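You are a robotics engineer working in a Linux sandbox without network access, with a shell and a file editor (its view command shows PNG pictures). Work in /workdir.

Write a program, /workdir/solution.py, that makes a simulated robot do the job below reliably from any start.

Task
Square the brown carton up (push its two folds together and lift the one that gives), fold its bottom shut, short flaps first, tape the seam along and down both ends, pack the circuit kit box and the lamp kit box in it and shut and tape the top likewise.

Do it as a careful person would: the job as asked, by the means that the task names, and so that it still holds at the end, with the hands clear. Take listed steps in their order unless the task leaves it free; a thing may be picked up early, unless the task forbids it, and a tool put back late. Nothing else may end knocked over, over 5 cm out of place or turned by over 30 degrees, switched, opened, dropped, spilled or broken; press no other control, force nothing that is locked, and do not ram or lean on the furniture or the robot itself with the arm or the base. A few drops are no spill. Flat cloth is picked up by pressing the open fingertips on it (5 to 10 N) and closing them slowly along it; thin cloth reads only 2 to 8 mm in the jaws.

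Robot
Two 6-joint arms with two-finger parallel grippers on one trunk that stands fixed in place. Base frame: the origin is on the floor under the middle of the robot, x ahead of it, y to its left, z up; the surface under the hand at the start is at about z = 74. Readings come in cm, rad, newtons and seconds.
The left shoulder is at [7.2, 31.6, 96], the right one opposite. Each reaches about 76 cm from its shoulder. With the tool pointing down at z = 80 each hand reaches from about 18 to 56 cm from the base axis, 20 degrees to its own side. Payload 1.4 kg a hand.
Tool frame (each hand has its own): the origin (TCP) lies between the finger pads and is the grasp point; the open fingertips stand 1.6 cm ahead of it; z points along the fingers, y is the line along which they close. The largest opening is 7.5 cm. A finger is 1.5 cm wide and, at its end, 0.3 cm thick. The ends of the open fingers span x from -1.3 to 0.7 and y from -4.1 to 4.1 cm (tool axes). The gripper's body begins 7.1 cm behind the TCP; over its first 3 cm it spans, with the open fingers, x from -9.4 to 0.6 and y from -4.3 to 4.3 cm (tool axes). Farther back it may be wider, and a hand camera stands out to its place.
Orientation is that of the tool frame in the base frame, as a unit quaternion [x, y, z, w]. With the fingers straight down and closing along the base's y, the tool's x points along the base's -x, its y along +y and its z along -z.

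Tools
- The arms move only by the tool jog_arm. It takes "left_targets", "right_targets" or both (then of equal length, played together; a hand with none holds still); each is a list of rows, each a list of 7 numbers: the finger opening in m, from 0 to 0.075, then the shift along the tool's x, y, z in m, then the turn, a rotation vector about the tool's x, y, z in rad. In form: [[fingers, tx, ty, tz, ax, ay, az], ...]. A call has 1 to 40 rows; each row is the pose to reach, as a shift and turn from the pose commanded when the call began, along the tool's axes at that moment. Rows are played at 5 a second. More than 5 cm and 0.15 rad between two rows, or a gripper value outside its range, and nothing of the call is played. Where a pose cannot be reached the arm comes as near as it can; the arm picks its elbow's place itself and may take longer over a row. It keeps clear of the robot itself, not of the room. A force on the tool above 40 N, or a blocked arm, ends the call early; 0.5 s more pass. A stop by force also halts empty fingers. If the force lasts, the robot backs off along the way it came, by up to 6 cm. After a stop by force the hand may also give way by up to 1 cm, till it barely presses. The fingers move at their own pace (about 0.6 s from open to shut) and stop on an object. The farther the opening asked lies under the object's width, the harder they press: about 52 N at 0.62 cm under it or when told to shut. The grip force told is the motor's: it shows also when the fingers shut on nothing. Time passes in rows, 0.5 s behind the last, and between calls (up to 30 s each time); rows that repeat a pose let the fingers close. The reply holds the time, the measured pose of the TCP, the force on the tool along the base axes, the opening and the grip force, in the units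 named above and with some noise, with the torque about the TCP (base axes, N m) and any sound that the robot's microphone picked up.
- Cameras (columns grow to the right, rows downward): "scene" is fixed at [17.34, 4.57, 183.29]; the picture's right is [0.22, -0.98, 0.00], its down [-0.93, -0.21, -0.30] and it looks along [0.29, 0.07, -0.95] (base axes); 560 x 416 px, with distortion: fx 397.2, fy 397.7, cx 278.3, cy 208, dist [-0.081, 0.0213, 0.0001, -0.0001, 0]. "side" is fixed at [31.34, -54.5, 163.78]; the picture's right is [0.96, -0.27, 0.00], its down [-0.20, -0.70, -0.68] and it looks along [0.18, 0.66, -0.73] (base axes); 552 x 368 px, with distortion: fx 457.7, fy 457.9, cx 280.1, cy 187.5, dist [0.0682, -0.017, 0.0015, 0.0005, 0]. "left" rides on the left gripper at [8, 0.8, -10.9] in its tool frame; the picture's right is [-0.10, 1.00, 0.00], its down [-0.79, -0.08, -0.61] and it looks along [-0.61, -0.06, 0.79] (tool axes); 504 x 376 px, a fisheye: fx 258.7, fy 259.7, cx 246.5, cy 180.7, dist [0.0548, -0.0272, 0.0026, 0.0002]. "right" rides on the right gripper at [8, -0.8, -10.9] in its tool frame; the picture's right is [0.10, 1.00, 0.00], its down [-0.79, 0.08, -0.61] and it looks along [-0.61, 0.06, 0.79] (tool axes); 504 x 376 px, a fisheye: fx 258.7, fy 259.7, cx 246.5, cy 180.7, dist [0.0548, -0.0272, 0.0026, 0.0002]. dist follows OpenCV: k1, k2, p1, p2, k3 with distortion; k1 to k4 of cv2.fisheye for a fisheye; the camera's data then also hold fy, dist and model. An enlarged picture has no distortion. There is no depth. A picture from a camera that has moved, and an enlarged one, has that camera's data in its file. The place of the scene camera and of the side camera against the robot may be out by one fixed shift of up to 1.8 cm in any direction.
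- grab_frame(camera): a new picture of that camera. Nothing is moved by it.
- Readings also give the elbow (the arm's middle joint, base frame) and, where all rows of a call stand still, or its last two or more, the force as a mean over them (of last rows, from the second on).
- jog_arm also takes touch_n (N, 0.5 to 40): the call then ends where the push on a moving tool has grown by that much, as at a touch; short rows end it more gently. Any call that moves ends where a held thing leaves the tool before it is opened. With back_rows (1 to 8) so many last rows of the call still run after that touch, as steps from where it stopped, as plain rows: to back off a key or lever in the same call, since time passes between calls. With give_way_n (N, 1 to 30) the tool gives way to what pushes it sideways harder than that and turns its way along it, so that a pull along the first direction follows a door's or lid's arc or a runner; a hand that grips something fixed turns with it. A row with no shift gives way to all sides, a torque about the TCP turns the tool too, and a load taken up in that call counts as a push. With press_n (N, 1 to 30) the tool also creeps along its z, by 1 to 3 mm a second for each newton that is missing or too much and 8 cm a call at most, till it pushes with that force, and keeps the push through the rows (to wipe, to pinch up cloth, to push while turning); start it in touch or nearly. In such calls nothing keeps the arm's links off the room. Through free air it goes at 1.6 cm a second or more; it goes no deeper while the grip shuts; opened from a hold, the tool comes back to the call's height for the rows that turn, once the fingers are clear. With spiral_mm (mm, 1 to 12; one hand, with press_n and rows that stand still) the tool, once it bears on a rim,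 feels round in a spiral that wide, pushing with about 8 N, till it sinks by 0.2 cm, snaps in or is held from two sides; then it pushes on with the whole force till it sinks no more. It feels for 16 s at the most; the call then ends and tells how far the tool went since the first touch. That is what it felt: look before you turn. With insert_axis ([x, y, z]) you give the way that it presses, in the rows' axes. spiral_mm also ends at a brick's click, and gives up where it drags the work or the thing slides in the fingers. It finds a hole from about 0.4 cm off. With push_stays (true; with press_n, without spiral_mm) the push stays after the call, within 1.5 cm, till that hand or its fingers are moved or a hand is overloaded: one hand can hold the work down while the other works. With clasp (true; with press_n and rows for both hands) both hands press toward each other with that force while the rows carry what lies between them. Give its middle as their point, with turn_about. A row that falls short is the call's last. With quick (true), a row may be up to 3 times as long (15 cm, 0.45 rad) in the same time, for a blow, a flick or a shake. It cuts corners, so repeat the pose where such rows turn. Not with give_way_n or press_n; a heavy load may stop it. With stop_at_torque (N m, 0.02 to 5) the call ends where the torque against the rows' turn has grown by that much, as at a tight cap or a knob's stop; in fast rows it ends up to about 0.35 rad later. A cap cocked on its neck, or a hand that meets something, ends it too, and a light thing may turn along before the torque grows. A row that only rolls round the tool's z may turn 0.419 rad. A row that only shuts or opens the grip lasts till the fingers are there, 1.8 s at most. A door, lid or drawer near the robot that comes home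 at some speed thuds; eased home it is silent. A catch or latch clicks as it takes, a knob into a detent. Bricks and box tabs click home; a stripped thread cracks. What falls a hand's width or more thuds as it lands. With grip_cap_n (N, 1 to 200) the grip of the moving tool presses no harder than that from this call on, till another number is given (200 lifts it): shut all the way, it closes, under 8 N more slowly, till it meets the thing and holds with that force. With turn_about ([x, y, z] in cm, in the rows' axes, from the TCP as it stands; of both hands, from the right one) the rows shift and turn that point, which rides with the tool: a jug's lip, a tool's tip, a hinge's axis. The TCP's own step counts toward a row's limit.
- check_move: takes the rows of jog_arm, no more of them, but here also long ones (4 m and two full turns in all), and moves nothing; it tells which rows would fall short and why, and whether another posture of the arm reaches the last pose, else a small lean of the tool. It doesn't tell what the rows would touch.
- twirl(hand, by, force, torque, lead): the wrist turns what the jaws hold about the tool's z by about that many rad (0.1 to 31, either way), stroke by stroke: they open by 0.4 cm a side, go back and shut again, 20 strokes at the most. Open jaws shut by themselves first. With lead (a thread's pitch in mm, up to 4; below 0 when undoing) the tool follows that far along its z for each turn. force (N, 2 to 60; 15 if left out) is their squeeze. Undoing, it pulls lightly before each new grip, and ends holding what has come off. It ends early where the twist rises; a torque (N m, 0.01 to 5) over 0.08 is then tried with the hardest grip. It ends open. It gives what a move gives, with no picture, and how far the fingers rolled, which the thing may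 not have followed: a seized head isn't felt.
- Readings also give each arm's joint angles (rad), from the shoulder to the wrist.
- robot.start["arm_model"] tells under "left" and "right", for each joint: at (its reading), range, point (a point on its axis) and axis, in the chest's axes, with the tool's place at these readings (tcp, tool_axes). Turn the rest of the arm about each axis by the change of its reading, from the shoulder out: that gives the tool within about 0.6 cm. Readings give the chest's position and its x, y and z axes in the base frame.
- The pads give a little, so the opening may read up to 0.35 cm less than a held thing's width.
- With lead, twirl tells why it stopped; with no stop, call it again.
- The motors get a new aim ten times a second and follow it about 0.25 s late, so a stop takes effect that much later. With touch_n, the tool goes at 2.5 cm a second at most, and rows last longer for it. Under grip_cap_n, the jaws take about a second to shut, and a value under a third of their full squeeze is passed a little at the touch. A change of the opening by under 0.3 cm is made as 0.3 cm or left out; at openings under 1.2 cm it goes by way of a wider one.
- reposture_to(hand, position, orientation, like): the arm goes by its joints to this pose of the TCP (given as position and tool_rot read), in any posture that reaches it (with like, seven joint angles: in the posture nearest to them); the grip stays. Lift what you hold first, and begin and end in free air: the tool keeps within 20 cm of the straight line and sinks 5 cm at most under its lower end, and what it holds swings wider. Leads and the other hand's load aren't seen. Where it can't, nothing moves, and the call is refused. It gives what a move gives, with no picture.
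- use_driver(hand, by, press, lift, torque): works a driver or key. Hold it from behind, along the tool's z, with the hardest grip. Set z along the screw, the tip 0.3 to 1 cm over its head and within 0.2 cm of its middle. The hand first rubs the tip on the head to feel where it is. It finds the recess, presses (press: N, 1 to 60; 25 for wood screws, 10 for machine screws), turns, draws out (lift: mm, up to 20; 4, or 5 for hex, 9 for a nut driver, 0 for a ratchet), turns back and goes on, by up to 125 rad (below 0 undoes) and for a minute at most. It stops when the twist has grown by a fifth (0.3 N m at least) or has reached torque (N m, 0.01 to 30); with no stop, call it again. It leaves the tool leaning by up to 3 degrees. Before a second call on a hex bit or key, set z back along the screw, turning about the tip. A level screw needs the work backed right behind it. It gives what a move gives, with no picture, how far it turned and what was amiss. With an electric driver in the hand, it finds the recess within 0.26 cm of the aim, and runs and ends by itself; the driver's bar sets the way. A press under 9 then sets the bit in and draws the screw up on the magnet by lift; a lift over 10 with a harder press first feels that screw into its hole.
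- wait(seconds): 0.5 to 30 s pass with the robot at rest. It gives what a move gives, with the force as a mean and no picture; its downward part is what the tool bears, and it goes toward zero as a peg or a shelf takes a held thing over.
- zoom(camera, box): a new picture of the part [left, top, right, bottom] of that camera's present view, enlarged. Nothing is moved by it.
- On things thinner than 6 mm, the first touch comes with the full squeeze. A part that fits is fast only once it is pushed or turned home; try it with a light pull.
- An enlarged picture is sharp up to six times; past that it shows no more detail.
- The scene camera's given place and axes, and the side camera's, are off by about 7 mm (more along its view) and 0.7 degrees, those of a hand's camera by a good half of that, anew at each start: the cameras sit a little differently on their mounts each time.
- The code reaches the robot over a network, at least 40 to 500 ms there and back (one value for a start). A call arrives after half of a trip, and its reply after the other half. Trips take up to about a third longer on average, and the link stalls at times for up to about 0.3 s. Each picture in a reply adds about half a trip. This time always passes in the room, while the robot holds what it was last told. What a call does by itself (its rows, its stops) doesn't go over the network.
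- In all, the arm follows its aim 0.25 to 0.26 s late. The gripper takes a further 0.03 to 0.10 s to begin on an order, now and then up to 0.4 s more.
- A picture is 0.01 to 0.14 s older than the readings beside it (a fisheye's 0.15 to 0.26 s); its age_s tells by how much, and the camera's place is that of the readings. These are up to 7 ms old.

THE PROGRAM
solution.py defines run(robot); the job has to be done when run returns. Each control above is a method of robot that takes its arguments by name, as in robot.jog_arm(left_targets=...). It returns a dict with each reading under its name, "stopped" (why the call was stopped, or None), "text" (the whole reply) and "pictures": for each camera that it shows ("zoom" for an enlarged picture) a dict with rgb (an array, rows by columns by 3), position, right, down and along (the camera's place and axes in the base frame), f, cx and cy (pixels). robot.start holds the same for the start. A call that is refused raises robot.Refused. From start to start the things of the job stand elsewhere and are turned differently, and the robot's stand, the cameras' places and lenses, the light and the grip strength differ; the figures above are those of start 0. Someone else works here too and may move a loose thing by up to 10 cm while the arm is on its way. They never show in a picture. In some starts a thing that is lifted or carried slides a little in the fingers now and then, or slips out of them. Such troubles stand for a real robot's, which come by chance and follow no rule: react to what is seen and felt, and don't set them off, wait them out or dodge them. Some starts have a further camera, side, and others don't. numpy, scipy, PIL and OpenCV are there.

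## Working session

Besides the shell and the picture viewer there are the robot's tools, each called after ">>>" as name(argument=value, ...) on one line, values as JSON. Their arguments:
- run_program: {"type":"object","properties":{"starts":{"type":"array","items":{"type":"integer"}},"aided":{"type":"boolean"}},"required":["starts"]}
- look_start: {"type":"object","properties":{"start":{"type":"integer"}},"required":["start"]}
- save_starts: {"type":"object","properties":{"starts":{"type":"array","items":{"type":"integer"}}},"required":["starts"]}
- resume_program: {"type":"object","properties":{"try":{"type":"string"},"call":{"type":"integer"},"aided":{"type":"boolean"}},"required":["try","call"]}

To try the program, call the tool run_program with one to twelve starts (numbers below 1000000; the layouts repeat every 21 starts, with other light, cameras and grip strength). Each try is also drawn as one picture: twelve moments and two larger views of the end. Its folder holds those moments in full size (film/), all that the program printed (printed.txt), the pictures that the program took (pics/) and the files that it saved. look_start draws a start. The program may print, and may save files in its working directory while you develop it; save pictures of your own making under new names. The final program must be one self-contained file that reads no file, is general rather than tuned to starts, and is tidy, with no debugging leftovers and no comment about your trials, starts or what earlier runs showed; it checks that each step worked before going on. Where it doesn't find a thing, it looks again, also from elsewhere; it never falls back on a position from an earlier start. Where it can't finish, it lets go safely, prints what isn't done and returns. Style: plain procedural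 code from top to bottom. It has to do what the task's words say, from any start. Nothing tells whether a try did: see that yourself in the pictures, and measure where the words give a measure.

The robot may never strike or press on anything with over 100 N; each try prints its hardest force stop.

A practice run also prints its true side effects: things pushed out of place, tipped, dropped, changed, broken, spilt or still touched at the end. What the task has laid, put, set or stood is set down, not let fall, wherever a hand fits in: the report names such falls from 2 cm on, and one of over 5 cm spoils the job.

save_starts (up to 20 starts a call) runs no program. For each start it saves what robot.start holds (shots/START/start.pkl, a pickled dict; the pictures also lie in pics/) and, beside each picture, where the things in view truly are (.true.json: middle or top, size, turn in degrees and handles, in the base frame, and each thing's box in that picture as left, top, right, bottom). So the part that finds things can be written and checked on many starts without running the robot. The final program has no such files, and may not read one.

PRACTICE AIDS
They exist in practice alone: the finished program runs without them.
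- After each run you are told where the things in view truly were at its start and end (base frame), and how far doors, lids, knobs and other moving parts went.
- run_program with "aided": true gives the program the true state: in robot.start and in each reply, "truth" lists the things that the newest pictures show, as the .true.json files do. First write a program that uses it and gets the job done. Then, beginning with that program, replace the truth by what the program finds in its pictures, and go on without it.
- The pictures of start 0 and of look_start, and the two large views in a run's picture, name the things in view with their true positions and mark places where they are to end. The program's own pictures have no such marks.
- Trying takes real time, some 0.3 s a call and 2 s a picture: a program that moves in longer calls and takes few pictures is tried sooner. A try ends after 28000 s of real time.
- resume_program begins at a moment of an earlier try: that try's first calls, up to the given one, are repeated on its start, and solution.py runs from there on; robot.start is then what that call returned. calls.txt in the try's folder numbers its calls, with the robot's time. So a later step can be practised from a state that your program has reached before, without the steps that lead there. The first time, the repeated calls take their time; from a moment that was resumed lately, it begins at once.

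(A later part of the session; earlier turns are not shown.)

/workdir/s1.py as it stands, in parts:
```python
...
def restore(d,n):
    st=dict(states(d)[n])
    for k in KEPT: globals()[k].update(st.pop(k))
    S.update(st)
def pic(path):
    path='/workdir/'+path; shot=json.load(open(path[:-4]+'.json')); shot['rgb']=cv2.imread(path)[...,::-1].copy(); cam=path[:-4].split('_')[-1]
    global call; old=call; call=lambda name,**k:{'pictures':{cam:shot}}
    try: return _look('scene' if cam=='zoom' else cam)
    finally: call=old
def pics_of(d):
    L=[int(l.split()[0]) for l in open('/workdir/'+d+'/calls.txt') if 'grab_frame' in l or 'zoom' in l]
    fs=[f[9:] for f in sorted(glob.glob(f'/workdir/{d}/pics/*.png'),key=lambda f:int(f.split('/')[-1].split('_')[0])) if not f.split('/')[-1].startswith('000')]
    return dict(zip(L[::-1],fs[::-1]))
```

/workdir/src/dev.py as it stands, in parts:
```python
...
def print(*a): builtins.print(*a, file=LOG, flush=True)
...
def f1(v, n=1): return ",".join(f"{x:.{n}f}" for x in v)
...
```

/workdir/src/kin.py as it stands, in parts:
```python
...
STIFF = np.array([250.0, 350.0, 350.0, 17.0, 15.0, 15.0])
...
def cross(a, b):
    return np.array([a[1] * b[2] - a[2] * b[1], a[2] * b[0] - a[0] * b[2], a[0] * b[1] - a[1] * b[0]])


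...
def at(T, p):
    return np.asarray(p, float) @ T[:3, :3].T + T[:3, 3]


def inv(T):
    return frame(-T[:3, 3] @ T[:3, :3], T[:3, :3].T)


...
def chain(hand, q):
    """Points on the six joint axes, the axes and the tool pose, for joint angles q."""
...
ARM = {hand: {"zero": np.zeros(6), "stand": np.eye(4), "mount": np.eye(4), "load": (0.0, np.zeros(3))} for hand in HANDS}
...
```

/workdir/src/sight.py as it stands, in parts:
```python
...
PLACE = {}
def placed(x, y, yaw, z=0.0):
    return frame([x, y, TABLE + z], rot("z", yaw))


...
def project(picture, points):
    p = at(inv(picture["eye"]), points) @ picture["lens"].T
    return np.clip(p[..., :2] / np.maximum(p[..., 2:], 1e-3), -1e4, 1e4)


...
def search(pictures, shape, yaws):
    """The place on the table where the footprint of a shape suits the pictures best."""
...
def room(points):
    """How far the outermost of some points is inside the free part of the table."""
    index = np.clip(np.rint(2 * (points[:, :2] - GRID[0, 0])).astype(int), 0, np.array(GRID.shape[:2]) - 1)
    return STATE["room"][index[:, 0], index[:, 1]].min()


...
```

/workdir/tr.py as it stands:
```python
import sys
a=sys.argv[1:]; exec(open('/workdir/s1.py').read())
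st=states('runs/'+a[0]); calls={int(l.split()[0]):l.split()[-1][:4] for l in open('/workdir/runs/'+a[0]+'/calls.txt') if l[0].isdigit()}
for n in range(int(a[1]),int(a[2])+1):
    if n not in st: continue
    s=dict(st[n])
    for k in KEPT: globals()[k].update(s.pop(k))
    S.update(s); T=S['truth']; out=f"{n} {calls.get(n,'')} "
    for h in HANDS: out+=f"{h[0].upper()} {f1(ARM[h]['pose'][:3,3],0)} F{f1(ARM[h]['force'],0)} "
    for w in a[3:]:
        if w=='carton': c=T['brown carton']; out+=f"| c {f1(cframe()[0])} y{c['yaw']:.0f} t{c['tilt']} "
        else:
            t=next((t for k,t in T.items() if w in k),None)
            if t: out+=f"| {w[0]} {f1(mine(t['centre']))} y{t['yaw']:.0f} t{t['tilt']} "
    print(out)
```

View /workdir/runs/096_start17/film.png

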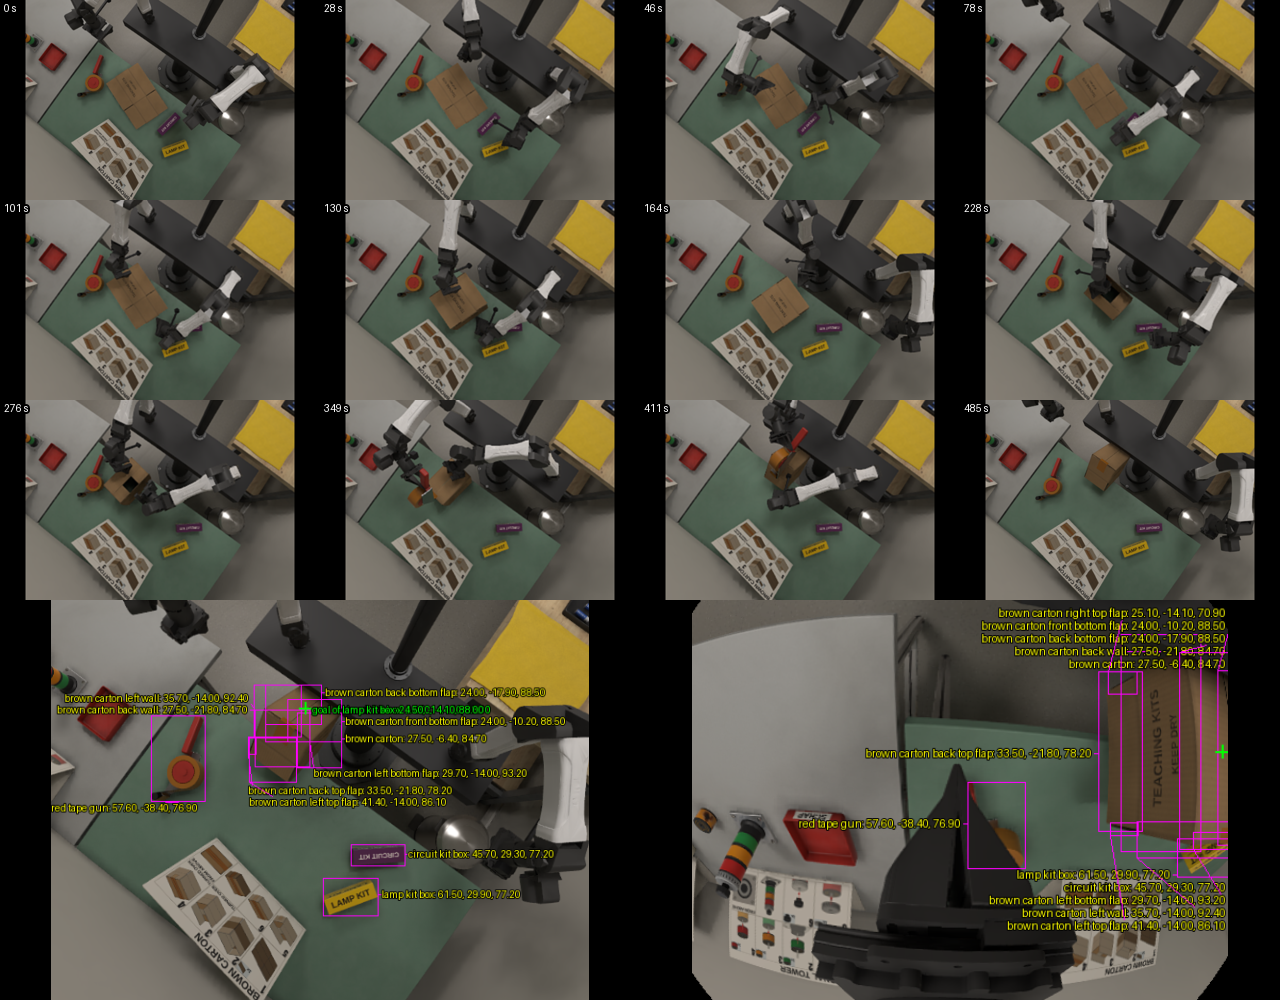

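```bash
cd /workdir && python3 - <<'E'
import glob,re
for d in sorted(glob.glob('runs/09[2356]_*')):
    rows=[];cur=''
    for l in open(d+'/log.txt'):
        m=re.match(r'\[\d+\] (high|over|land|press|top) roller true (\S+) l(\S+) read (\S+) l\S+ F(\S+) dc(\S+) z(\S+) y\S+ ?(\S*)',l)
        if m:
            t=[float(x) for x in m[2].split(',')]; r=[float(x) for x in m[4].split(',')]
            if m[1]=='high': 
                if cur: rows.append(cur)
                cur='';nt=0
            if m[1]=='top':
                nt+=1
                if nt>1: continue
            cur+=f"{m[1][:2]} {t[0]:.1f}/{r[0]:.1f},{t[1]:.1f},{t[2]:.1f} F{m[5].split(',')[0]} {m[8].count('rip')}| "
    rows.append(cur)
    for r in rows:
        if r: print(d[5:].replace('start',''),r)
E
```

```text
092_6 hi -11.7/-11.5,-1.2,3.6 F1 0| ov -10.8/-10.4,-0.4,3.3 F-2 0| la -10.1/-9.7,0.3,1.2 F-6 0| pr -9.7/-9.2,-0.0,1.2 F-6 0| to -3.1/-2.6,-0.8,1.3 F-5 1| 
092_6 hi -12.1/-12.0,-0.8,3.5 F-4 0| ov -10.5/-10.3,-0.5,3.1 F-9 0| la -9.8/-9.6,0.1,0.9 F-4 0| pr -9.6/-9.1,0.1,0.9 F-6 0| to -2.7/-2.3,-0.8,0.9 F-5 1| 
092_7 hi -11.3/-11.2,0.2,3.5 F0 0| ov -10.4/-10.3,0.9,2.6 F-7 0| la -10.4/-9.9,1.2,1.2 F-5 0| pr -9.8/-9.3,1.1,1.2 F-6 0| to -3.3/-2.7,0.4,1.1 F-5 1| 
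092_7 hi -11.6/-11.4,0.2,3.1 F1 0| ov -10.6/-10.2,0.5,2.8 F-8 0| la -9.3/-9.0,1.1,0.8 F-5 1| pr -9.4/-8.9,0.9,0.9 F-4 0| to -3.3/-2.9,-0.3,0.9 F-5 1| 
093_1 hi -12.5/-12.0,-0.4,4.0 F5 0| ov -10.4/-9.8,-0.0,2.5 F-7 0| la -10.4/-9.7,0.1,1.2 F-2 0| pr -9.7/-8.9,0.0,1.1 F-5 0| to -3.5/-2.8,-0.2,1.2 F-2 1| 
093_1 hi -12.4/-11.4,-3.4,3.2 F1 0| ov -10.4/-10.5,-3.5,2.8 F-9 0| la -9.7/-9.5,-2.9,1.0 F-4 0| pr -9.1/-9.1,-3.0,0.9 F-7 0| to -2.7/-2.2,-3.5,0.9 F-4 0| 
093_1 hi -11.8/-11.7,-0.6,3.5 F-8 0| ov -10.1/-10.1,-0.5,2.9 F-8 0| la -9.2/-9.2,0.3,0.9 F-5 1| pr -8.9/-8.9,0.1,0.9 F-6 1| to -2.6/-2.6,-0.6,0.8 F-4 1| 
093_10 hi -11.4/-11.4,-0.1,3.5 F4 0| ov -10.6/-10.4,0.8,2.7 F-9 0| la -10.0/-9.9,1.1,1.2 F-4 0| pr -9.5/-9.1,1.0,1.2 F-7 0| to -3.1/-2.8,0.6,1.2 F-4 1| 
093_10 hi -11.9/-11.9,-0.2,2.7 F-10 1| ov -10.1/-10.0,-0.1,2.5 F-9 0| la -9.4/-9.2,0.3,0.9 F-4 1| pr -9.4/-9.1,0.4,0.9 F-6 0| to -2.7/-2.7,-0.4,0.8 F-4 1| 
093_12 hi -11.5/-11.3,-0.8,3.8 F-7 0| ov -10.7/-10.3,0.0,2.5 F-9 0| la -10.5/-10.0,0.1,1.2 F-2 0| pr -9.4/-8.9,0.2,1.2 F-6 0| to -3.5/-3.0,0.1,1.2 F-3 1| 
093_12 hi -11.8/-11.8,-0.5,2.8 F-2 0| ov -10.4/-10.4,-0.2,3.0 F-8 0| la -9.6/-9.4,0.5,0.9 F-6 0| pr -9.1/-9.1,0.3,0.9 F-5 0| to -2.6/-2.4,-0.5,0.9 F-5 1| 
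093_13 hi -11.8/-11.5,-0.7,3.0 F-2 1| ov -10.9/-10.5,-0.5,2.8 F2 0| la -10.4/-9.9,-0.2,1.2 F-2 0| pr -9.9/-9.3,-0.0,1.2 F-6 0| to -3.1/-2.7,-0.2,1.1 F-4 1| 
093_13 hi -11.9/-11.6,0.1,2.5 F-4 0| ov -10.5/-10.3,0.1,2.4 F-9 0| la -9.9/-9.6,0.4,0.9 F-5 0| pr -9.1/-8.8,0.1,0.8 F-6 0| to -3.2/-2.8,-0.4,0.9 F-4 1| 
093_15 hi -11.8/-12.0,-0.1,3.6 F-9 0| ov -10.2/-10.2,0.8,2.8 F-0 0| la -9.9/-9.8,1.3,1.2 F-4 0| pr -9.1/-9.0,1.1,1.1 F-6 1| to -3.1/-2.8,0.2,1.2 F2 1| 
093_15 hi -11.5/-11.8,0.6,3.4 F-3 0| ov -9.9/-10.0,0.5,3.2 F-9 0| la -8.9/-8.9,1.3,0.9 F-5 1| pr -8.9/-8.8,1.2,0.9 F-5 0| to -2.8/-2.7,0.2,0.9 F-4 1| 
093_17 hi -11.6/-11.5,-1.6,3.4 F-4 0| ov -10.1/-10.2,-1.3,2.6 F-8 0| la -9.9/-9.8,-1.0,1.2 F-3 0| pr -9.3/-9.1,-0.8,1.2 F4 0| to -3.3/-3.0,-1.4,1.2 F-4 1| 
093_17 hi -11.8/-11.7,-0.8,3.1 F-2 0| ov -10.1/-10.2,-0.7,2.9 F-4 0| la -9.8/-9.6,-0.2,1.2 F-3 0| pr -9.1/-9.0,-0.3,1.1 F-6 0| to -2.8/-2.7,-0.4,1.2 F-5 2| 
093_19 hi -11.8/-11.6,-0.6,3.1 F-8 1| ov -10.3/-10.1,0.0,2.8 F-10 0| la -9.9/-9.7,0.2,1.2 F-4 0| pr -9.1/-9.0,0.5,1.2 F-2 1| to -3.0/-2.8,0.4,1.2 F-5 1| 
093_19 hi -11.4/-11.3,-0.5,3.1 F0 0| ov -10.7/-10.4,-0.5,3.0 F-8 0| la -9.1/-9.0,0.3,0.8 F-4 1| pr -9.3/-9.0,-0.1,0.9 F-5 0| to -2.6/-2.6,-0.7,0.9 F-4 1| 
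093_20 hi -11.7/-11.6,-0.5,3.6 F-11 0| ov -10.4/-10.1,0.0,3.0 F-9 0| la -9.9/-9.7,0.6,1.2 F-4 0| pr -9.2/-9.0,0.7,1.1 F-6 0| to -3.0/-2.7,-0.2,1.1 F-5 1| 
093_20 hi -11.6/-11.4,0.1,3.0 F-9 0| ov -10.6/-10.4,0.2,2.4 F-9 0| la -10.0/-9.6,0.6,0.9 F-3 0| pr -9.4/-9.0,0.4,0.9 F-5 0| to -3.5/-2.9,-0.2,0.9 F-5 1| 
093_3 hi -12.0/-11.5,-0.6,3.4 F-2 0| ov -11.0/-10.4,0.2,2.8 F-8 0| la -10.5/-10.1,0.7,1.2 F-4 0| pr -10.0/-9.2,0.5,1.2 F-5 0| to -3.4/-2.6,0.0,1.3 F-4 1| 
093_3 hi -11.8/-11.9,-0.3,3.1 F-0 0| ov -10.3/-10.4,-0.1,2.8 F-8 0| la -9.5/-9.2,0.5,0.9 F-4 1| pr -9.2/-9.0,0.3,0.9 F-4 0| to -2.9/-2.5,-0.7,0.9 F-5 1| 
093_4 hi -11.9/-11.5,-0.9,3.9 F-8 0| ov -10.6/-10.2,-0.5,2.8 F-7 0| la -10.2/-9.7,-0.2,1.2 F-4 0| pr -9.6/-9.1,-0.3,1.1 F-5 0| to -3.2/-2.8,-0.1,1.1 F-4 1| 
093_4 hi -11.5/-11.5,-0.9,3.3 F-9 0| ov -10.0/-10.1,-0.9,3.0 F-8 0| la -9.3/-9.1,-0.2,0.9 F-4 1| pr -9.1/-9.0,-0.3,0.9 F-6 0| to -3.0/-2.8,-0.8,0.9 F-3 1| 
093_5 hi -11.8/-12.0,-0.8,4.1 F7 0| ov -9.6/-9.9,-0.3,2.5 F-9 0| la -9.2/-9.4,0.0,1.2 F-3 1| pr -9.0/-9.1,0.2,1.2 F-5 0| to -3.4/-3.2,-0.1,1.2 F-4 1| 
093_5 hi -11.4/-11.7,-0.8,3.1 F-3 0| ov -9.8/-10.1,-0.3,2.7 F-9 0| la -8.7/-8.9,-0.0,0.8 F-4 1| pr -8.5/-8.7,-0.0,0.8 F-6 0| to -2.9/-3.1,-0.5,0.8 F-5 1| 
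095_1 hi -11.8/-11.6,-0.8,2.9 F3 0| ov -10.4/-10.2,-0.6,2.6 F-6 0| la -9.7/-9.4,-0.1,0.9 F-2 0| pr -9.5/-9.2,-0.2,0.8 F-6 0| to -3.1/-2.7,-0.6,0.8 F-1 1| 
096_14 hi -11.9/-11.6,-0.7,3.7 F-7 0| ov -10.7/-10.0,0.1,3.1 F0 0| la -10.5/-9.8,0.3,1.2 F-4 0| pr -9.7/-9.2,0.2,1.1 F-5 0| to -4.0/-3.2,0.1,1.2 F-4 1| 
096_16 hi -11.9/-11.7,0.6,2.8 F2 0| ov -10.6/-10.1,0.6,2.8 F-8 0| la -10.2/-9.8,1.1,1.1 F-4 0| pr -9.7/-9.0,0.8,1.3 F-6 0| to -3.2/-2.8,0.2,1.1 F-4 1| 
096_17 hi -12.2/-11.8,-0.9,2.7 F0 0| ov -11.0/-10.5,0.0,2.3 F-9 0| la -12.5/-11.8,1.6,0.0 F-9 0| pr -11.7/-10.7,1.1,0.8 F-9 0| to -13.0/-1.1,1.2,-3.1 F-6 0| 
096_9 hi -12.2/-12.2,-0.1,3.5 F10 0| ov -10.0/-9.7,-0.1,2.3 F-10 0| la -9.6/-9.3,0.1,1.1 F-4 0| pr -9.8/-9.1,0.1,1.2 F-5 0| to -3.3/-2.9,-0.1,1.2 F-5 1| 
096_9 hi -11.7/-11.6,-0.8,2.3 F-7 1| ov -10.6/-10.4,-0.5,3.1 F-8 0| la -9.5/-9.2,0.6,0.9 F-4 1| pr -9.3/-9.0,0.4,0.9 F-6 0| to -3.0/-2.6,-0.4,0.9 F-5 1| 
```

```bash
cd /workdir && awk '/==== .*square the/{f=1} f' runs/096_start18/log.txt | cut -c1-150 | tail -42
```

```text
==== [39] square the carton up
square at 43.6,10.2,-124.6 -> 42.0,0.0,-121.0 margin 8
drag ((-8, -9, 0), (8, 9, 0)) margin 12
66 near L -19.10,-1.94,0.40 R 19.07,-2.03,0.82 d 38.17 F -2,-2,6 -0,1,-0
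67 touch L -18.59,-1.89,-0.01 R 18.95,-2.06,0.90 d 37.56 F -15,-0,12 12,1,3
70 squeeze L -17.88,-2.00,-0.06 R 18.63,-1.91,0.98 d 36.53 F -24,-4,11 24,-1,1
[70]  c 41.1,-0.7,74.7 y-121 t0 wall 2 2 b(lrfb) 0 -0 0 0 t(lrfb) 0 -0 0 0
71 lift L -17.79,-1.96,-0.02 R 18.42,-1.85,3.23 d 36.35 F -27,-0,12 23,1,-4
[71]  c 41.2,-0.7,75.8 y-121 t0 wall 10 10 b(lrfb) 0 -0 0 0 t(lrfb) 0 -0 0 0
72 lift L -17.78,-1.94,-0.03 R 16.73,-1.83,7.88 d 35.4 F -26,-1,12 22,1,5
[72]  c 41.6,0.1,78.2 y-121 t0 wall 30 30 b(lrfb) 0 -0 0 0 t(lrfb) 0 -0 0 0
73 45 L -18.26,-1.72,0.13 R 15.71,-1.88,9.67 F -16,-1,3 19,0,7
[73]  c 42.0,0.6,79.1 y-121 t0 wall 39 39 b(lrfb) 0 -0 0 0 t(lrfb) 0 -0 0 0
74 62 L -18.51,-1.68,0.07 R 12.45,-1.80,12.56 F -5,-6,2 18,-1,14
[74]  c 42.9,2.1,80.6 y-121 t0 wall 56 56 b(lrfb) 0 -0 0 0 t(lrfb) 0 -0 0 0
75 78 L -18.63,-1.70,0.09 R 3.31,-1.55,15.11 F -7,1,3 5,-2,9
[75]  c 45.4,6.2,82.1 y-121 t1 wall 96 96 b(lrfb) 0 -0 0 0 t(lrfb) 0 -0 0 0
76 88 L -18.57,-1.66,0.09 R 1.02,-1.82,14.59 F -7,0,2 5,0,12
[76]  c 45.9,7.0,81.8 y-121 t1 wall 106 106 b(lrfb) 0 -0 0 0 t(lrfb) 0 -0 0 0
77 left L -46.42,-12.05,17.24 R 2.64,-2.80,13.46 F -6,3,0 0,0,1
[77]  c 47.5,9.6,81.3 y-125 t0 wall 67 67 b(lrfb) 0 -0 0 0 t(lrfb) 0 -0 0 0
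78 112 L -46.40,-12.05,17.32 R -3.63,-2.78,12.51 F 1,-1,-2 9,-1,-1
[78]  c 50.9,14.2,81.3 y-125 t0 wall 68 68 b(lrfb) 2 -0 0 0 t(lrfb) 0 -0 0 0
[79] ** circuit kit box moved 0.2,1.4,0.0 tilt 0
79 135 L -46.41,-12.04,17.37 R -8.98,-2.75,9.19 F 1,-0,-1 9,0,-0
[79]  c 55.0,20.3,80.0 y-125 t0 wall 48 48 b(lrfb) 2 -0 0 0 t(lrfb) 0 -0 0 0
[81] end c 55.0,20.3,79.8 y-125 t0 wall 46 46 b(lrfb) 2 -0 0 0 t(lrfb) 0 -0 0 0
tube 45.5,6.5,-125.6,90.1 0.74,0.68,2.98,14.97 0.12
  locate ['card'] 1.05,0.51,2.90 0.09
  locate ['card'] 0.22,0.20,0.83 0.16
  locate ['card'] 0.22,0.21,0.82 0.14
  locate ['card'] 0.08,0.08,0.41 0.16
Stopped: the carton is not to be seen. Not done: square the carton up, stand it bottom up, fold the bottom shut, tape the bottom, pack the kit boxes, 
```

View /workdir/runs/096_start18/film.png

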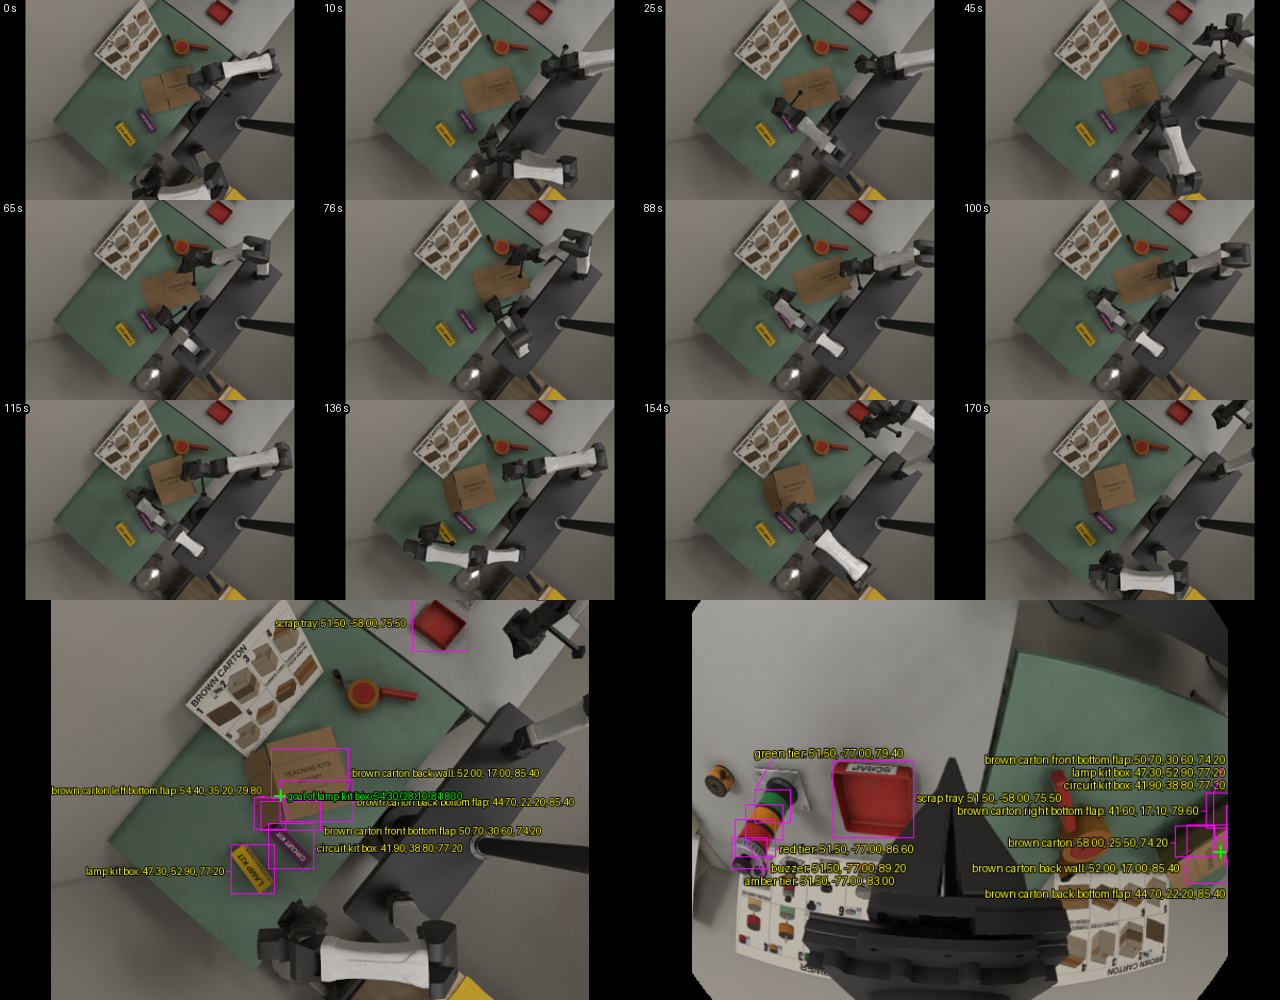

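```bash
cd /workdir && python3 - <<'E'
import glob,re
for d in sorted(glob.glob('runs/09[236]_*')):
    L=open(d+'/log.txt').read().split('\n'); out=''; 
    for i,l in enumerate(L):
        m=re.match(r'\d+ (62|78|88|left|112|135) L (\S+) R (\S+) F (\S+) (\S+)',l)
        if m:
            w=re.search(r'c (\S+) y(\S+) t\S+ wall (\S+) (\S+)',L[i+1]); R=m[3].split(','); F=m[5].split(',')
            out+=f"{m[1][:3]}: {float(R[0]):.1f},{float(R[2]):.1f} F{F[0]},{F[2]} w{w[3] if w[3]!='-' else w[4]} | "
        if l.startswith('tube'): out+=l.split()[1].split(',')[-1]; print(d[5:].replace('start',''),sq,out); out=''
        if l.startswith('square at'): sq=l.split()[4]
E
```

```text
092_6 48.0,2.0,-86.0 62: 10.4,13.3 F11,14 w65 | 78: 4.2,14.9 F4,12 w91 | 88: 1.1,14.4 F-0,16 w105 | lef: 1.0,14.3 F0,12 w105 | 112: -4.1,12.5 F5,1 w126 | 135: -7.5,10.4 F9,22 w135 | 90.1
092_7 52.4,-4.0,-91.2 62: 11.0,13.1 F12,12 w61 | 78: 5.9,14.8 F6,12 w84 | 88: 1.9,14.6 F-0,15 w101 | lef: 1.9,14.6 F1,15 w102 | 112: -3.7,12.6 F1,4 w125 | 135: -6.4,10.4 F8,24 w135 | 88.8
093_1 53.4,-13.3,-74.6 62: 10.6,13.3 F10,13 w64 | 78: 5.7,14.9 F5,16 w86 | 88: 1.2,14.5 F-1,12 w106 | lef: 2.0,13.0 F-0,2 w97 | 112: -3.9,12.3 F0,3 w109 | 135: -8.6,9.0 F0,5 w135 | 90.5
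093_10 50.5,-5.1,-82.2 62: 10.9,13.3 F11,13 w63 | 78: 5.4,14.9 F4,12 w87 | 88: 1.7,14.5 F0,13 w104 | lef: 1.6,14.4 F0,12 w104 | 112: -3.8,12.4 F3,2 w126 | 135: -6.5,10.3 F8,26 w135 | 90.1
093_12 46.0,2.0,-100.0 62: 10.8,13.2 F13,12 w63 | 78: 5.1,14.9 F7,14 w87 | 88: 1.5,14.6 F3,12 w103 | lef: 1.4,14.6 F3,12 w102 | 112: -3.8,12.8 F6,3 w123 | 135: -6.5,10.4 F8,23 w135 | 90.2
093_13 46.7,-3.3,-91.3 62: 10.9,13.4 F13,19 w64 | 78: 4.2,15.1 F4,10 w93 | 88: 1.3,14.5 F3,8 w106 | lef: 1.2,14.5 F2,8 w107 | 112: -3.7,12.4 F5,1 w128 | 135: -6.7,10.4 F10,27 w135 | 91.2
093_15 49.4,0.0,-95.4 62: 11.4,13.1 F13,16 w61 | 78: 4.0,15.1 F4,9 w94 | 88: 1.2,14.4 F3,12 w106 | lef: 0.9,14.3 F-0,10 w108 | 112: -3.9,12.4 F1,3 w127 | 135: -6.9,10.4 F8,25 w135 | 80.9
093_15 49.4,0.0,-95.4 88: 3.2,12.9 F5,1 w105 | lef: 3.2,12.9 F-1,3 w105 | 112: -2.9,11.8 F9,-3 w117 | 135: -7.9,9.2 F7,8 w135 | 94.2
093_17 48.4,-9.4,-109.5 62: 11.5,13.0 F15,15 w59 | 78: 5.6,14.9 F4,21 w85 | 88: 1.2,14.8 F-0,13 w104 | lef: 1.2,14.7 F-0,12 w104 | 112: -3.9,12.9 F4,2 w123 | 135: -6.5,10.6 F9,24 w135 | 85.3
093_19 48.0,-6.0,-86.0 62: 10.3,13.5 F11,15 w65 | 78: 4.8,15.0 F5,11 w89 | 88: 1.1,14.4 F0,11 w106 | lef: 1.0,14.4 F-1,11 w106 | 112: -4.0,12.5 F4,2 w126 | 135: -7.2,10.3 F9,26 w135 | 92.4
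093_20 48.0,0.0,-93.0 62: 10.5,13.3 F13,15 w63 | 78: 5.3,14.9 F6,13 w86 | 88: 1.3,14.5 F1,13 w104 | lef: 1.3,14.5 F0,13 w103 | 112: -4.0,12.7 F6,2 w124 | 135: -6.7,10.4 F6,26 w135 | 90.9
093_3 47.0,1.8,-90.4 62: 10.3,13.6 F11,13 w66 | 78: 4.9,15.0 F6,10 w89 | 88: 1.5,14.6 F2,11 w104 | lef: 1.4,14.6 F1,11 w103 | 112: -3.8,12.8 F-0,5 w124 | 135: -7.7,10.6 F8,20 w135 | 92.1
093_4 47.6,-7.7,-115.4 62: 11.2,13.0 F13,11 w60 | 78: 6.7,14.7 F7,16 w80 | 88: 1.6,14.7 F1,14 w103 | lef: 1.6,14.7 F-1,12 w102 | 112: -3.7,12.9 F6,3 w123 | 135: -6.5,10.5 F8,23 w135 | 90.6
093_5 48.0,-6.0,-100.0 62: 10.6,13.2 F13,13 w62 | 78: 5.2,14.9 F7,13 w85 | 88: 1.5,14.7 F3,12 w101 | lef: 1.4,14.7 F2,11 w100 | 112: -4.1,12.8 F2,4 w123 | 135: -7.0,10.3 F8,25 w135 | 92.2
096_14 52.0,-18.0,-72.0 62: 11.0,12.9 F9,9 w60 | 78: 6.7,14.6 F6,14 w79 | 88: 3.0,14.5 F1,22 w94 | lef: 1.9,14.5 F-1,19 w100 | 112: -4.2,12.4 F0,6 w126 | 135: -6.7,10.0 F7,30 w135 | 89.6
096_16 50.0,-24.0,-79.0 62: 11.4,13.0 F10,11 w62 | 78: 6.9,14.7 F6,13 w80 | 88: 2.3,14.6 F-2,18 w100 | lef: 1.8,14.6 F-2,17 w102 | 112: -4.0,12.4 F-1,6 w127 | 135: -6.6,10.2 F7,28 w135 | 90.7
096_17 48.3,-9.4,-109.4 62: 11.5,12.9 F16,14 w58 | 78: 6.3,14.8 F6,20 w81 | 88: 1.1,14.7 F2,10 w104 | lef: 1.1,14.7 F1,11 w104 | 112: -4.1,12.9 F5,2 w124 | 135: -6.6,10.4 F7,27 w135 | 85.6
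096_18 42.0,0.0,-121.0 62: 12.4,12.6 F18,14 w56 | 78: 3.3,15.1 F5,9 w96 | 88: 1.0,14.6 F5,12 w106 | lef: 2.6,13.5 F0,1 w67 | 112: -3.6,12.5 F9,-1 w68 | 135: -9.0,9.2 F9,-0 w48 | 90.1
096_8 46.0,6.0,-79.0 62: 11.6,13.1 F14,17 w60 | 78: 3.4,15.1 F3,12 w96 | 88: 1.1,14.4 F2,13 w109 | lef: 0.9,14.3 F-1,11 w110 | 112: -3.9,12.1 F6,0 w130 | 135: -8.5,10.7 F7,23 w135 | 90.3
096_9 46.0,-8.0,-100.0 62: 11.4,13.1 F13,14 w60 | 78: 6.3,14.9 F8,17 w82 | 88: 1.7,14.7 F1,12 w102 | lef: 1.7,14.7 F0,12 w103 | 112: -3.6,12.9 F4,2 w124 | 135: -6.2,10.4 F7,27 w135 | 88.7
```

```bash
cd /workdir && python3 tr.py 096_start14 78 88 carton | cut -c1-150;  python3 tr.py 096_start14 98 106 carton | cut -c1-150; cat > /tmp/a.py <<'E'
exec(open('/workdir/s1.py').read())
for n in (80,102,144,174):
    restore('runs/096_start14',n)
    p=at(ARM['left']['pose'],[-.9,0,1.6]); print(n,f1(p),room(p[None]),f1(PLACE['carton']), f1(np.degrees(ARM['left']['trim'])), f1(np.degrees(ARM['left']['q']),0))
    C=placed(*PLACE['carton'])
    P,A,_=chain('left',ARM['left']['q']); J=np.array([np.cross(a,p-q) for q,a in zip(P,A)]).T/100
    K=np.linalg.inv(J@np.diag(1/STIFF)@J.T)/100; print(np.round(C[:3,:3].T@K@C[:3,:3],1))
E
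python3 /tmp/a.py; grep -n "STIFF" src/kin.py
```

```text
78 jog_ L 42,-0,76 F-2,2,3 R 54,-33,77 F-5,0,1 | c 51.6,-18.2,74.7 y-72 t0 
79 jog_ L 42,-0,76 F-4,2,5 R 54,-33,77 F3,-1,0 | c 51.6,-18.2,74.7 y-72 t0 
80 jog_ L 42,-0,76 F-2,2,2 R 54,-33,77 F4,-1,-0 | c 51.6,-18.2,74.7 y-72 t0 
81 jog_ L 42,-1,76 F-6,14,14 R 54,-33,77 F2,-8,-3 | c 52.0,-18.5,74.7 y-72 t0 
82 jog_ L 42,-1,76 F-5,18,8 R 54,-32,77 F10,-16,-1 | c 52.0,-18.5,74.7 y-72 t0 
83 jog_ L 43,-1,76 F-8,24,10 R 55,-32,77 F4,-18,-1 | c 52.2,-18.5,74.8 y-71 t0 
84 jog_ L 43,-1,76 F-6,24,6 R 55,-32,77 F10,-22,-1 | c 52.2,-18.5,74.8 y-71 t0 
85 jog_ L 43,-1,76 F-6,23,6 R 55,-32,80 F10,-22,-1 | c 52.4,-18.3,76.0 y-70 t4 
86 jog_ L 42,-1,76 F-5,22,9 R 56,-30,85 F9,-23,4 | c 52.9,-17.5,78.8 y-68 t13 
87 jog_ L 42,-1,76 F-3,16,7 R 55,-32,78 F5,-14,2 | c 52.3,-18.4,75.3 y-70 t2 
88 jog_ L 42,2,81 F3,-2,-2 R 55,-34,83 F0,1,-3 | c 51.4,-17.4,74.7 y-71 t0 
98 jog_ L 42,1,76 F-2,2,4 R 55,-33,78 F-2,0,2 | c 51.4,-17.4,74.7 y-71 t0 
99 jog_ L 42,-0,76 F-2,3,4 R 55,-33,77 F0,1,2 | c 51.7,-17.9,74.7 y-71 t0 
100 jog_ L 42,-0,76 F-0,2,4 R 54,-33,77 F1,1,3 | c 51.7,-18.0,74.7 y-71 t0 
101 jog_ L 42,0,76 F-2,2,1 R 55,-32,77 F-8,0,1 | c 51.7,-18.0,74.7 y-71 t0 
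102 jog_ L 42,0,75 F2,-1,-1 R 54,-33,77 F3,-1,0 | c 51.8,-17.9,74.7 y-72 t0 
103 jog_ L 42,0,75 F0,3,4 R 54,-32,77 F1,-1,0 | c 51.8,-17.4,74.8 y-73 t1 
104 repo L 42,0,75 F-5,4,5 R 54,-32,77 F1,-1,1 | c 51.8,-17.3,74.7 y-72 t1 
105 repo L 42,0,75 F-6,5,5 R 54,-32,77 F1,-0,0 | c 51.8,-17.3,74.7 y-72 t1 
106 jog_ L 42,0,75 F-3,8,8 R 54,-32,77 F-0,-2,0 | c 51.8,-17.3,74.8 y-72 t2 
80 43.8,-0.1,74.6 1.79845 51.4,-17.5,-72.0 0.1,0.4,-0.0,1.0,0.3,0.1 -34,41,124,-27,-0,-87
[[ 32.   12.7 -33.1]
 [ 12.7   8.6 -14.8]
 [-33.1 -14.8  38.9]]
102 43.5,0.3,74.3 1.09845 51.5,-17.2,-71.3 -0.1,0.1,0.0,0.6,0.6,0.3 -34,41,125,-27,1,-87
[[ 31.7  12.4 -33.6]
 [ 12.4   8.5 -15. ]
 [-33.6 -15.   40.4]]
144 44.5,0.1,74.6 2.1 51.4,-17.5,-74.2 -0.1,-0.0,-0.0,1.8,0.5,-0.3 -32,42,123,-26,-2,-84
[[ 29.6  12.2 -30.5]
 [ 12.2   8.6 -14.4]
 [-30.5 -14.4  36.2]]
174 44.2,-0.0,74.4 1.79845 51.5,-17.7,-73.1 -0.0,0.2,-0.0,0.6,0.2,-0.3 -33,42,123,-26,-1,-85
[[ 30.3  12.1 -31.3]
 [ 12.1   8.4 -14.3]
 [-31.3 -14.3  37.1]]
20:STIFF = np.array([250.0, 350.0, 350.0, 17.0, 15.0, 15.0])
```

```bash
cd /workdir && cat > /tmp/a.py <<'E'
exec(open('/workdir/s1.py').read())
d='runs/096_start14'
restore(d,102)
P=pics_of(d); print(len(P), list(P)[:3] if isinstance(P,dict) else type(P))
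E
python3 /tmp/a.py; cat s1.py; ls runs/096_start14/pics | sed -n '1,4p;38,52p'
```

```text
176 [502, 501, 499]
import os
_src=''.join(open('/workdir/src/'+f).read() for f in open('/workdir/src/ORDER').read().split()); os.chdir('/tmp'); exec(_src)
import builtins; print=builtins.print
def states(d):
    out={}
    with open('/workdir/'+d+'/states.pkl','rb') as f:
        while True:
            try: st=pickle.load(f); out[st['n']]=st
            except EOFError: return out
def rechroma(pics):
    for p in pics:
        logs=np.log(cv2.GaussianBlur(p["rgb"].astype(np.float32), (0, 0), 1.0) + 4); p['chroma']=logs[..., ::2] - logs[..., 1:2]
def overlay(pics,parts,out='/workdir/v/a.jpg',cols=4,w=400):
    ims=[]
    for p in pics:
        im=np.clip(p['rgb'][...,::-1]*1.3,0,255).astype(np.uint8).copy()
        for c,f in parts:
            i,n,o,_=outline(p,c,f,10); xy=project(p,dots(f))[i]
            for a,b,d in zip(xy,n,o): cv2.line(im,tuple(a.astype(int)),tuple((a+b*d*4).astype(int)),(255,0,0),2); cv2.circle(im,tuple(a.astype(int)),2,(255,255,255),-1)
        ims.append(cv2.resize(im,(w,w*3//4),interpolation=cv2.INTER_AREA))
    ims+= [ims[0]*0]*(-len(ims)%cols)
    cv2.imwrite(out,np.vstack([np.hstack(ims[i:i+cols]) for i in range(0,len(ims),cols)]))
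def true_places(truth):
    c=truth['brown carton']; y=np.radians(c['yaw']); g=truth['red tape gun']
    return np.array([[c['centre'][0]+7.5*np.cos(y),c['centre'][1]+7.5*np.sin(y),c['yaw']]]+[(*truth[n]['centre'][:2],truth[n]['yaw']) for n in ('circuit kit box','lamp kit box')]+[[*at(placed(*g['centre'][:2],g['yaw']),[14.15,-5.2,0])[:2],g['yaw']]])
import json,glob
def restore(d,n):
    st=dict(states(d)[n])
    for k in KEPT: globals()[k].update(st.pop(k))
    S.update(st)
def pic(path):
    path='/workdir/'+path; shot=json.load(open(path[:-4]+'.json')); shot['rgb']=cv2.imread(path)[...,::-1].copy(); cam=path[:-4].split('_')[-1]
    global call; old=call; call=lambda name,**k:{'pictures':{cam:shot}}
    try: return _look('scene' if cam=='zoom' else cam)
    finally: call=old
def pics_of(d):
    L=[int(l.split()[0]) for l in open('/workdir/'+d+'/calls.txt') if 'grab_frame' in l or 'zoom' in l]
    fs=[f[9:] for f in sorted(glob.glob(f'/workdir/{d}/pics/*.png'),key=lambda f:int(f.split('/')[-1].split('_')[0])) if not f.split('/')[-1].startswith('000')]
    return dict(zip(L[::-1],fs[::-1]))
000_left.json
000_left.png
000_right.json
000_right.png
022_left.png
023_right.json
023_right.png
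026_left.json
026_left.png
027_right.json
027_right.png
030_left.json
030_left.png
031_right.json
031_right.png
034_left.json
034_left.png
035_right.json
035_right.png
```

```bash
cd /workdir && cat > /tmp/a.py <<'E'
exec(open('/workdir/s1.py').read())
d='runs/096_start14'
P=pics_of(d); print([(n,P[n].split('/')[-1]) for n in sorted(P) if n<6 or 88<n<101])
restore(d,102)
out=[]
for n in (2,[k for k in sorted(P) if 88<k<101 and 'zoom' in P[k]][-1]):
    p=pic(P[n]); g=np.mgrid[25:70:0.1,-30:20:0.1].transpose(1,2,0); pts=np.dstack([g,np.full(g.shape[:2],74.)])
    im=cv2.remap(p['rgb'],project(p,pts).astype(np.float32),None,cv2.INTER_LINEAR)[...,::-1].copy()
    im=np.clip(im*1.6,0,255).astype(np.uint8)
    R=cv2.resize(S['room'][20:111,90:191],None,fx=5,fy=5)[2:452,2:502]
    im[np.abs(R)<0.08]=(0,0,255)
    t=at(ARM['left']['pose'],[-.9,0,1.6]); cv2.circle(im,(int((t[1]+30)*10),int((t[0]-25)*10)),4,(255,255,255),-1)
    out.append(im[::-1,::-1])
cv2.imwrite('/workdir/v/a.jpg',np.hstack(out))
E
python3 /tmp/a.py
```

```text
[(2, '002_zoom.png'), (3, '003_zoom.png'), (4, '004_zoom.png'), (5, '005_zoom.png'), (90, '111_zoom.png'), (91, '112_zoom.png'), (92, '113_zoom.png'), (93, '114_zoom.png'), (94, '116_zoom.png'), (96, '118_zoom.png'), (97, '119_zoom.png')]
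```

View /workdir/v/a.jpg

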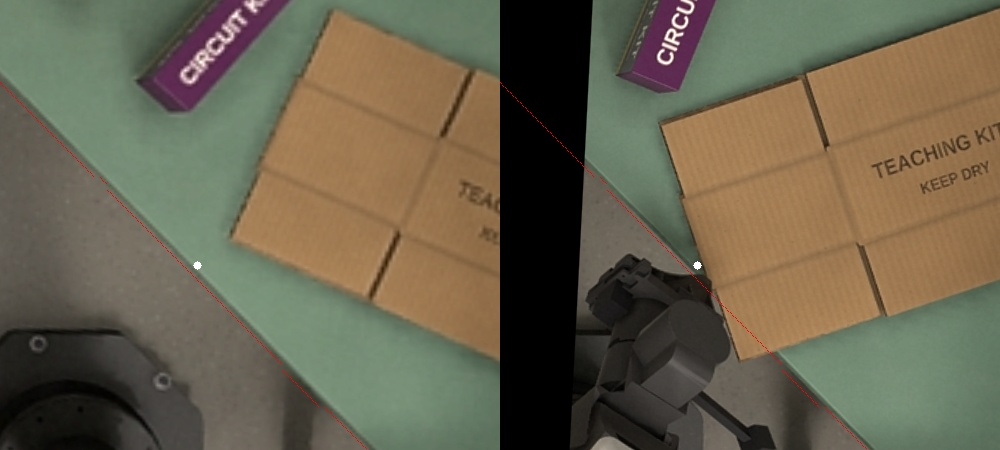

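```bash
cd /workdir && grep -E "calibrated|square at|shift|pack |fold at|tape at|slide|\*\*|!!|confirm|gripped|find" runs/096_start16/log.txt | cut -c1-170; python3 tr.py 096_start16 316 330 lamp | cut -c1-150; python3 - <<'E'
import pickle,numpy as np
L=pickle.load(open('/workdir/layouts.pkl','rb'))
for i,l in (L.items() if isinstance(L,dict) else enumerate(L)):
    P=l['places']; print(i, *(f"{n[:4]} {np.round(p).astype(int).tolist()} d{np.hypot(p[0]-6,abs(p[1])-30):.0f}" for n,p in P.items() if 'kit' in n), np.round(P['tape gun']).astype(int).tolist())
E
```

```text
==== [0] find the things
[39] calibrated -1.7,-0.9,0.3,-3.2,1.8,-1.0 -0.7,0.7,0.4,0.6,-1.5,-6.6 44.4,-25.0,-117.8 67.2,-10.2,-43.3 74.0,1.3,-58.2 46.4,-61.2,-16.7
square at 44.5,-24.9,-117.8 -> 50.0,-24.0,-79.0 margin 8
shift circuit kit box left 67.1,-10.1,-42.8 -> 66.0,-3.0,-53.8 margin 14 h 2.5 p 35
  confirm circuit kit box -0.00,0.02,-0.09 -0.07,-0.19,-0.90
[50] gripped L 63.3,-6.7,78.5 e0.2,-0.2,0.2/1 F-10,6,2 g4.7 
fold at 46.0,-16.0,-105.0 margin 11.0
tape at 45.4,-18.7,-188.0,60.0 margin 10.6
  confirm tape gun -0.01,0.02,0.22 0.37,0.15,0.44
[162] gripped R 29.3,-51.9,76.9 e0.1,0.1,-0.0/0 F-3,4,5 g2.2 
[164] ** tape gun slid in hand 2.0,0.1,2.2 tilt 17
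  confirm tape gun 0.03,0.01,0.08 0.59,0.31,0.75
[180] gripped R 31.5,-52.9,77.0 e0.0,-0.1,0.1/0 F1,0,4 g2.2 
==== [246] pack the kit boxes
fold at 38.0,-10.0,-125.0 margin -4.4
slide (-1, 60) margin 12
pack circuit kit box right 88 margin -60 [('r', 88, 8), ('r', 78, 12), ('r', 68, 12)]
shift circuit kit box left 66.2,-2.9,-53.3 -> 54.0,-12.0,-41.2 margin 18 h 2.5 p 45
  confirm circuit kit box -0.14,-0.07,0.62 0.01,-0.01,0.32
[285] gripped L 62.2,2.6,77.6 e0.2,-0.1,-0.3/1 F4,-1,0 g4.7 
pack circuit kit box right 68 margin 12 [('r', 88, 8), ('r', 78, 12), ('r', 68, 12)]
  confirm circuit kit box None 0.11,0.25,-0.30
[302] gripped R 57.0,-13.9,77.7 e0.2,0.1,-0.2/0 F-1,-0,-1 g4.7 
pack lamp kit box right 88 margin -106 [('r', 88, 9), ('r', 78, 12), ('r', 68, 12)]
shift lamp kit box left 74.0,1.4,-58.0 -> 54.0,-9.0,-39.1 margin 7 h 2.5 p 28
[319] ** lamp kit box moved 0.6,-0.8,0.0 tilt 0
  confirm lamp kit box 0.63,-0.81,-1.57 None
!! [322] left margin -5.5 clear 0.9 [-10.  91.  13.  35. -43.  28.]
[323] ** lamp kit box moved 0.8,-1.1,0.0 tilt 0
!! [323] left margin -5.5 clear 1.2 [-10.  91.  13.  27. -43.  28.]
!! [324] left margin -5.5 clear 1.2 [-10.  91.  13.  27. -43.  28.]
[325] gripped L 68.8,7.2,75.3 e-2.3,0.6,-3.9/4 F2,0,1 g0.0 
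!! [325] left margin -5.5 clear 1.2 [-10.  91.  13.  27. -43.  28.]
!! [326] left margin -5.5 clear 1.5 [-10.  90.  13.  30. -43.  28.]
pack lamp kit box right 88 margin -109 [('r', 88, 9), ('r', 78, 12), ('r', 68, 12)]
Stopped: the lamp kit box cannot be moved. Not done: pack the kit boxes, fold the top shut, tape the top.
316 zoom L 24,48,99 F1,0,-0 R 24,-48,99 F4,-4,2 | l 73.5,1.7,77.2 y123 t0 
317 zoom L 24,48,99 F1,0,-0 R 24,-48,99 F4,-4,2 | l 73.5,1.7,77.2 y123 t0 
318 zoom L 24,48,99 F1,0,-0 R 24,-48,99 F4,-4,2 | l 73.5,1.7,77.2 y123 t0 
319 jog_ L 67,8,78 F3,-1,0 R 24,-48,99 F2,-2,-0 | l 74.1,0.9,77.2 y121 t0 
320 zoom L 67,8,78 F3,-1,0 R 24,-48,99 F2,-2,-0 | l 74.1,0.9,77.2 y121 t0 
321 grab L 67,8,78 F3,-1,0 R 24,-48,99 F2,-2,-0 | l 74.1,0.9,77.2 y121 t0 
322 jog_ L 66,8,77 F-11,3,2 R 24,-48,99 F2,-1,-0 | l 74.1,0.9,77.2 y121 t0 
323 jog_ L 70,7,79 F0,1,2 R 24,-48,99 F2,-2,1 | l 74.9,-0.2,77.2 y119 t0 
324 jog_ L 69,7,75 F-3,1,3 R 24,-48,99 F3,-2,1 | l 75.1,-0.4,77.2 y118 t0 
325 jog_ L 69,7,75 F2,0,1 R 24,-48,99 F2,-2,1 | l 75.1,-0.4,77.2 y118 t0 
326 jog_ L 68,7,75 F3,-0,2 R 24,-48,99 F2,-2,1 | l 75.1,-0.4,77.2 y118 t0 
327 jog_ L 67,7,78 F5,-2,-2 R 24,-48,99 F2,-2,1 | l 75.1,-0.4,77.2 y118 t0 
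328 jog_ L 24,48,99 F2,2,2 R 24,-48,99 F1,-1,-1 | l 75.1,-0.4,77.2 y118 t0 
329 zoom L 24,48,99 F2,2,2 R 24,-48,99 F1,-1,-1 | l 75.1,-0.4,77.2 y118 t0 
330 zoom L 24,48,99 F2,2,2 R 24,-48,99 F1,-1,-1 | l 75.1,-0.4,77.2 y118 t0 
0 circ [64, 26, -12] d59 lamp [55, 39, -149] d50 [69, -28, 21]
1 circ [51, 13, 169] d48 lamp [48, 25, 20] d43 [73, -49, 10]
2 circ [49, 32, 18] d43 lamp [46, 47, -130] d43 [69, -31, 16]
3 circ [50, 28, 2] d44 lamp [50, 36, 173] d44 [65, -32, 10]
4 circ [53, 20, -151] d48 lamp [56, 34, 31] d51 [64, -42, 13]
5 circ [50, 19, 28] d45 lamp [60, 35, 144] d54 [69, -33, 35]
6 circ [58, 32, -2] d52 lamp [51, 44, -52] d47 [70, -27, 10]
7 circ [60, 20, -3] d55 lamp [52, 42, 51] d48 [70, -37, 10]
8 circ [44, 34, -5] d38 lamp [50, 45, -23] d47 [67, -27, -6]
9 circ [50, 18, 165] d45 lamp [42, 36, -128] d36 [60, -42, 10]
10 circ [64, 23, 174] d58 lamp [50, 36, 179] d45 [72, -38, 10]
11 circ [38, 38, 106] d33 lamp [49, 44, 90] d45 [61, -34, -13]
12 circ [46, 27, 0] d40 lamp [38, 42, -58] d34 [61, -28, 20]
13 circ [50, 23, 2] d44 lamp [50, 36, 103] d45 [65, -37, 10]
14 circ [66, 0, -42] d67 lamp [78, 13, -180] d74 [48, -58, -24]
15 circ [54, 28, 2] d49 lamp [49, 42, 40] d45 [67, -33, 10]
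16 circ [67, -9, -42] d65 lamp [74, 3, 123] d73 [47, -59, -15]
17 circ [51, 18, -10] d47 lamp [62, 30, 146] d56 [70, -40, 15]
18 circ [42, 37, -15] d36 lamp [47, 53, -13] d47 [68, -17, 31]
19 circ [53, 18, -11] d48 lamp [47, 32, -36] d41 [73, -34, 24]
20 circ [60, 30, 12] d54 lamp [44, 47, -91] d42 [72, -27, 25]
```

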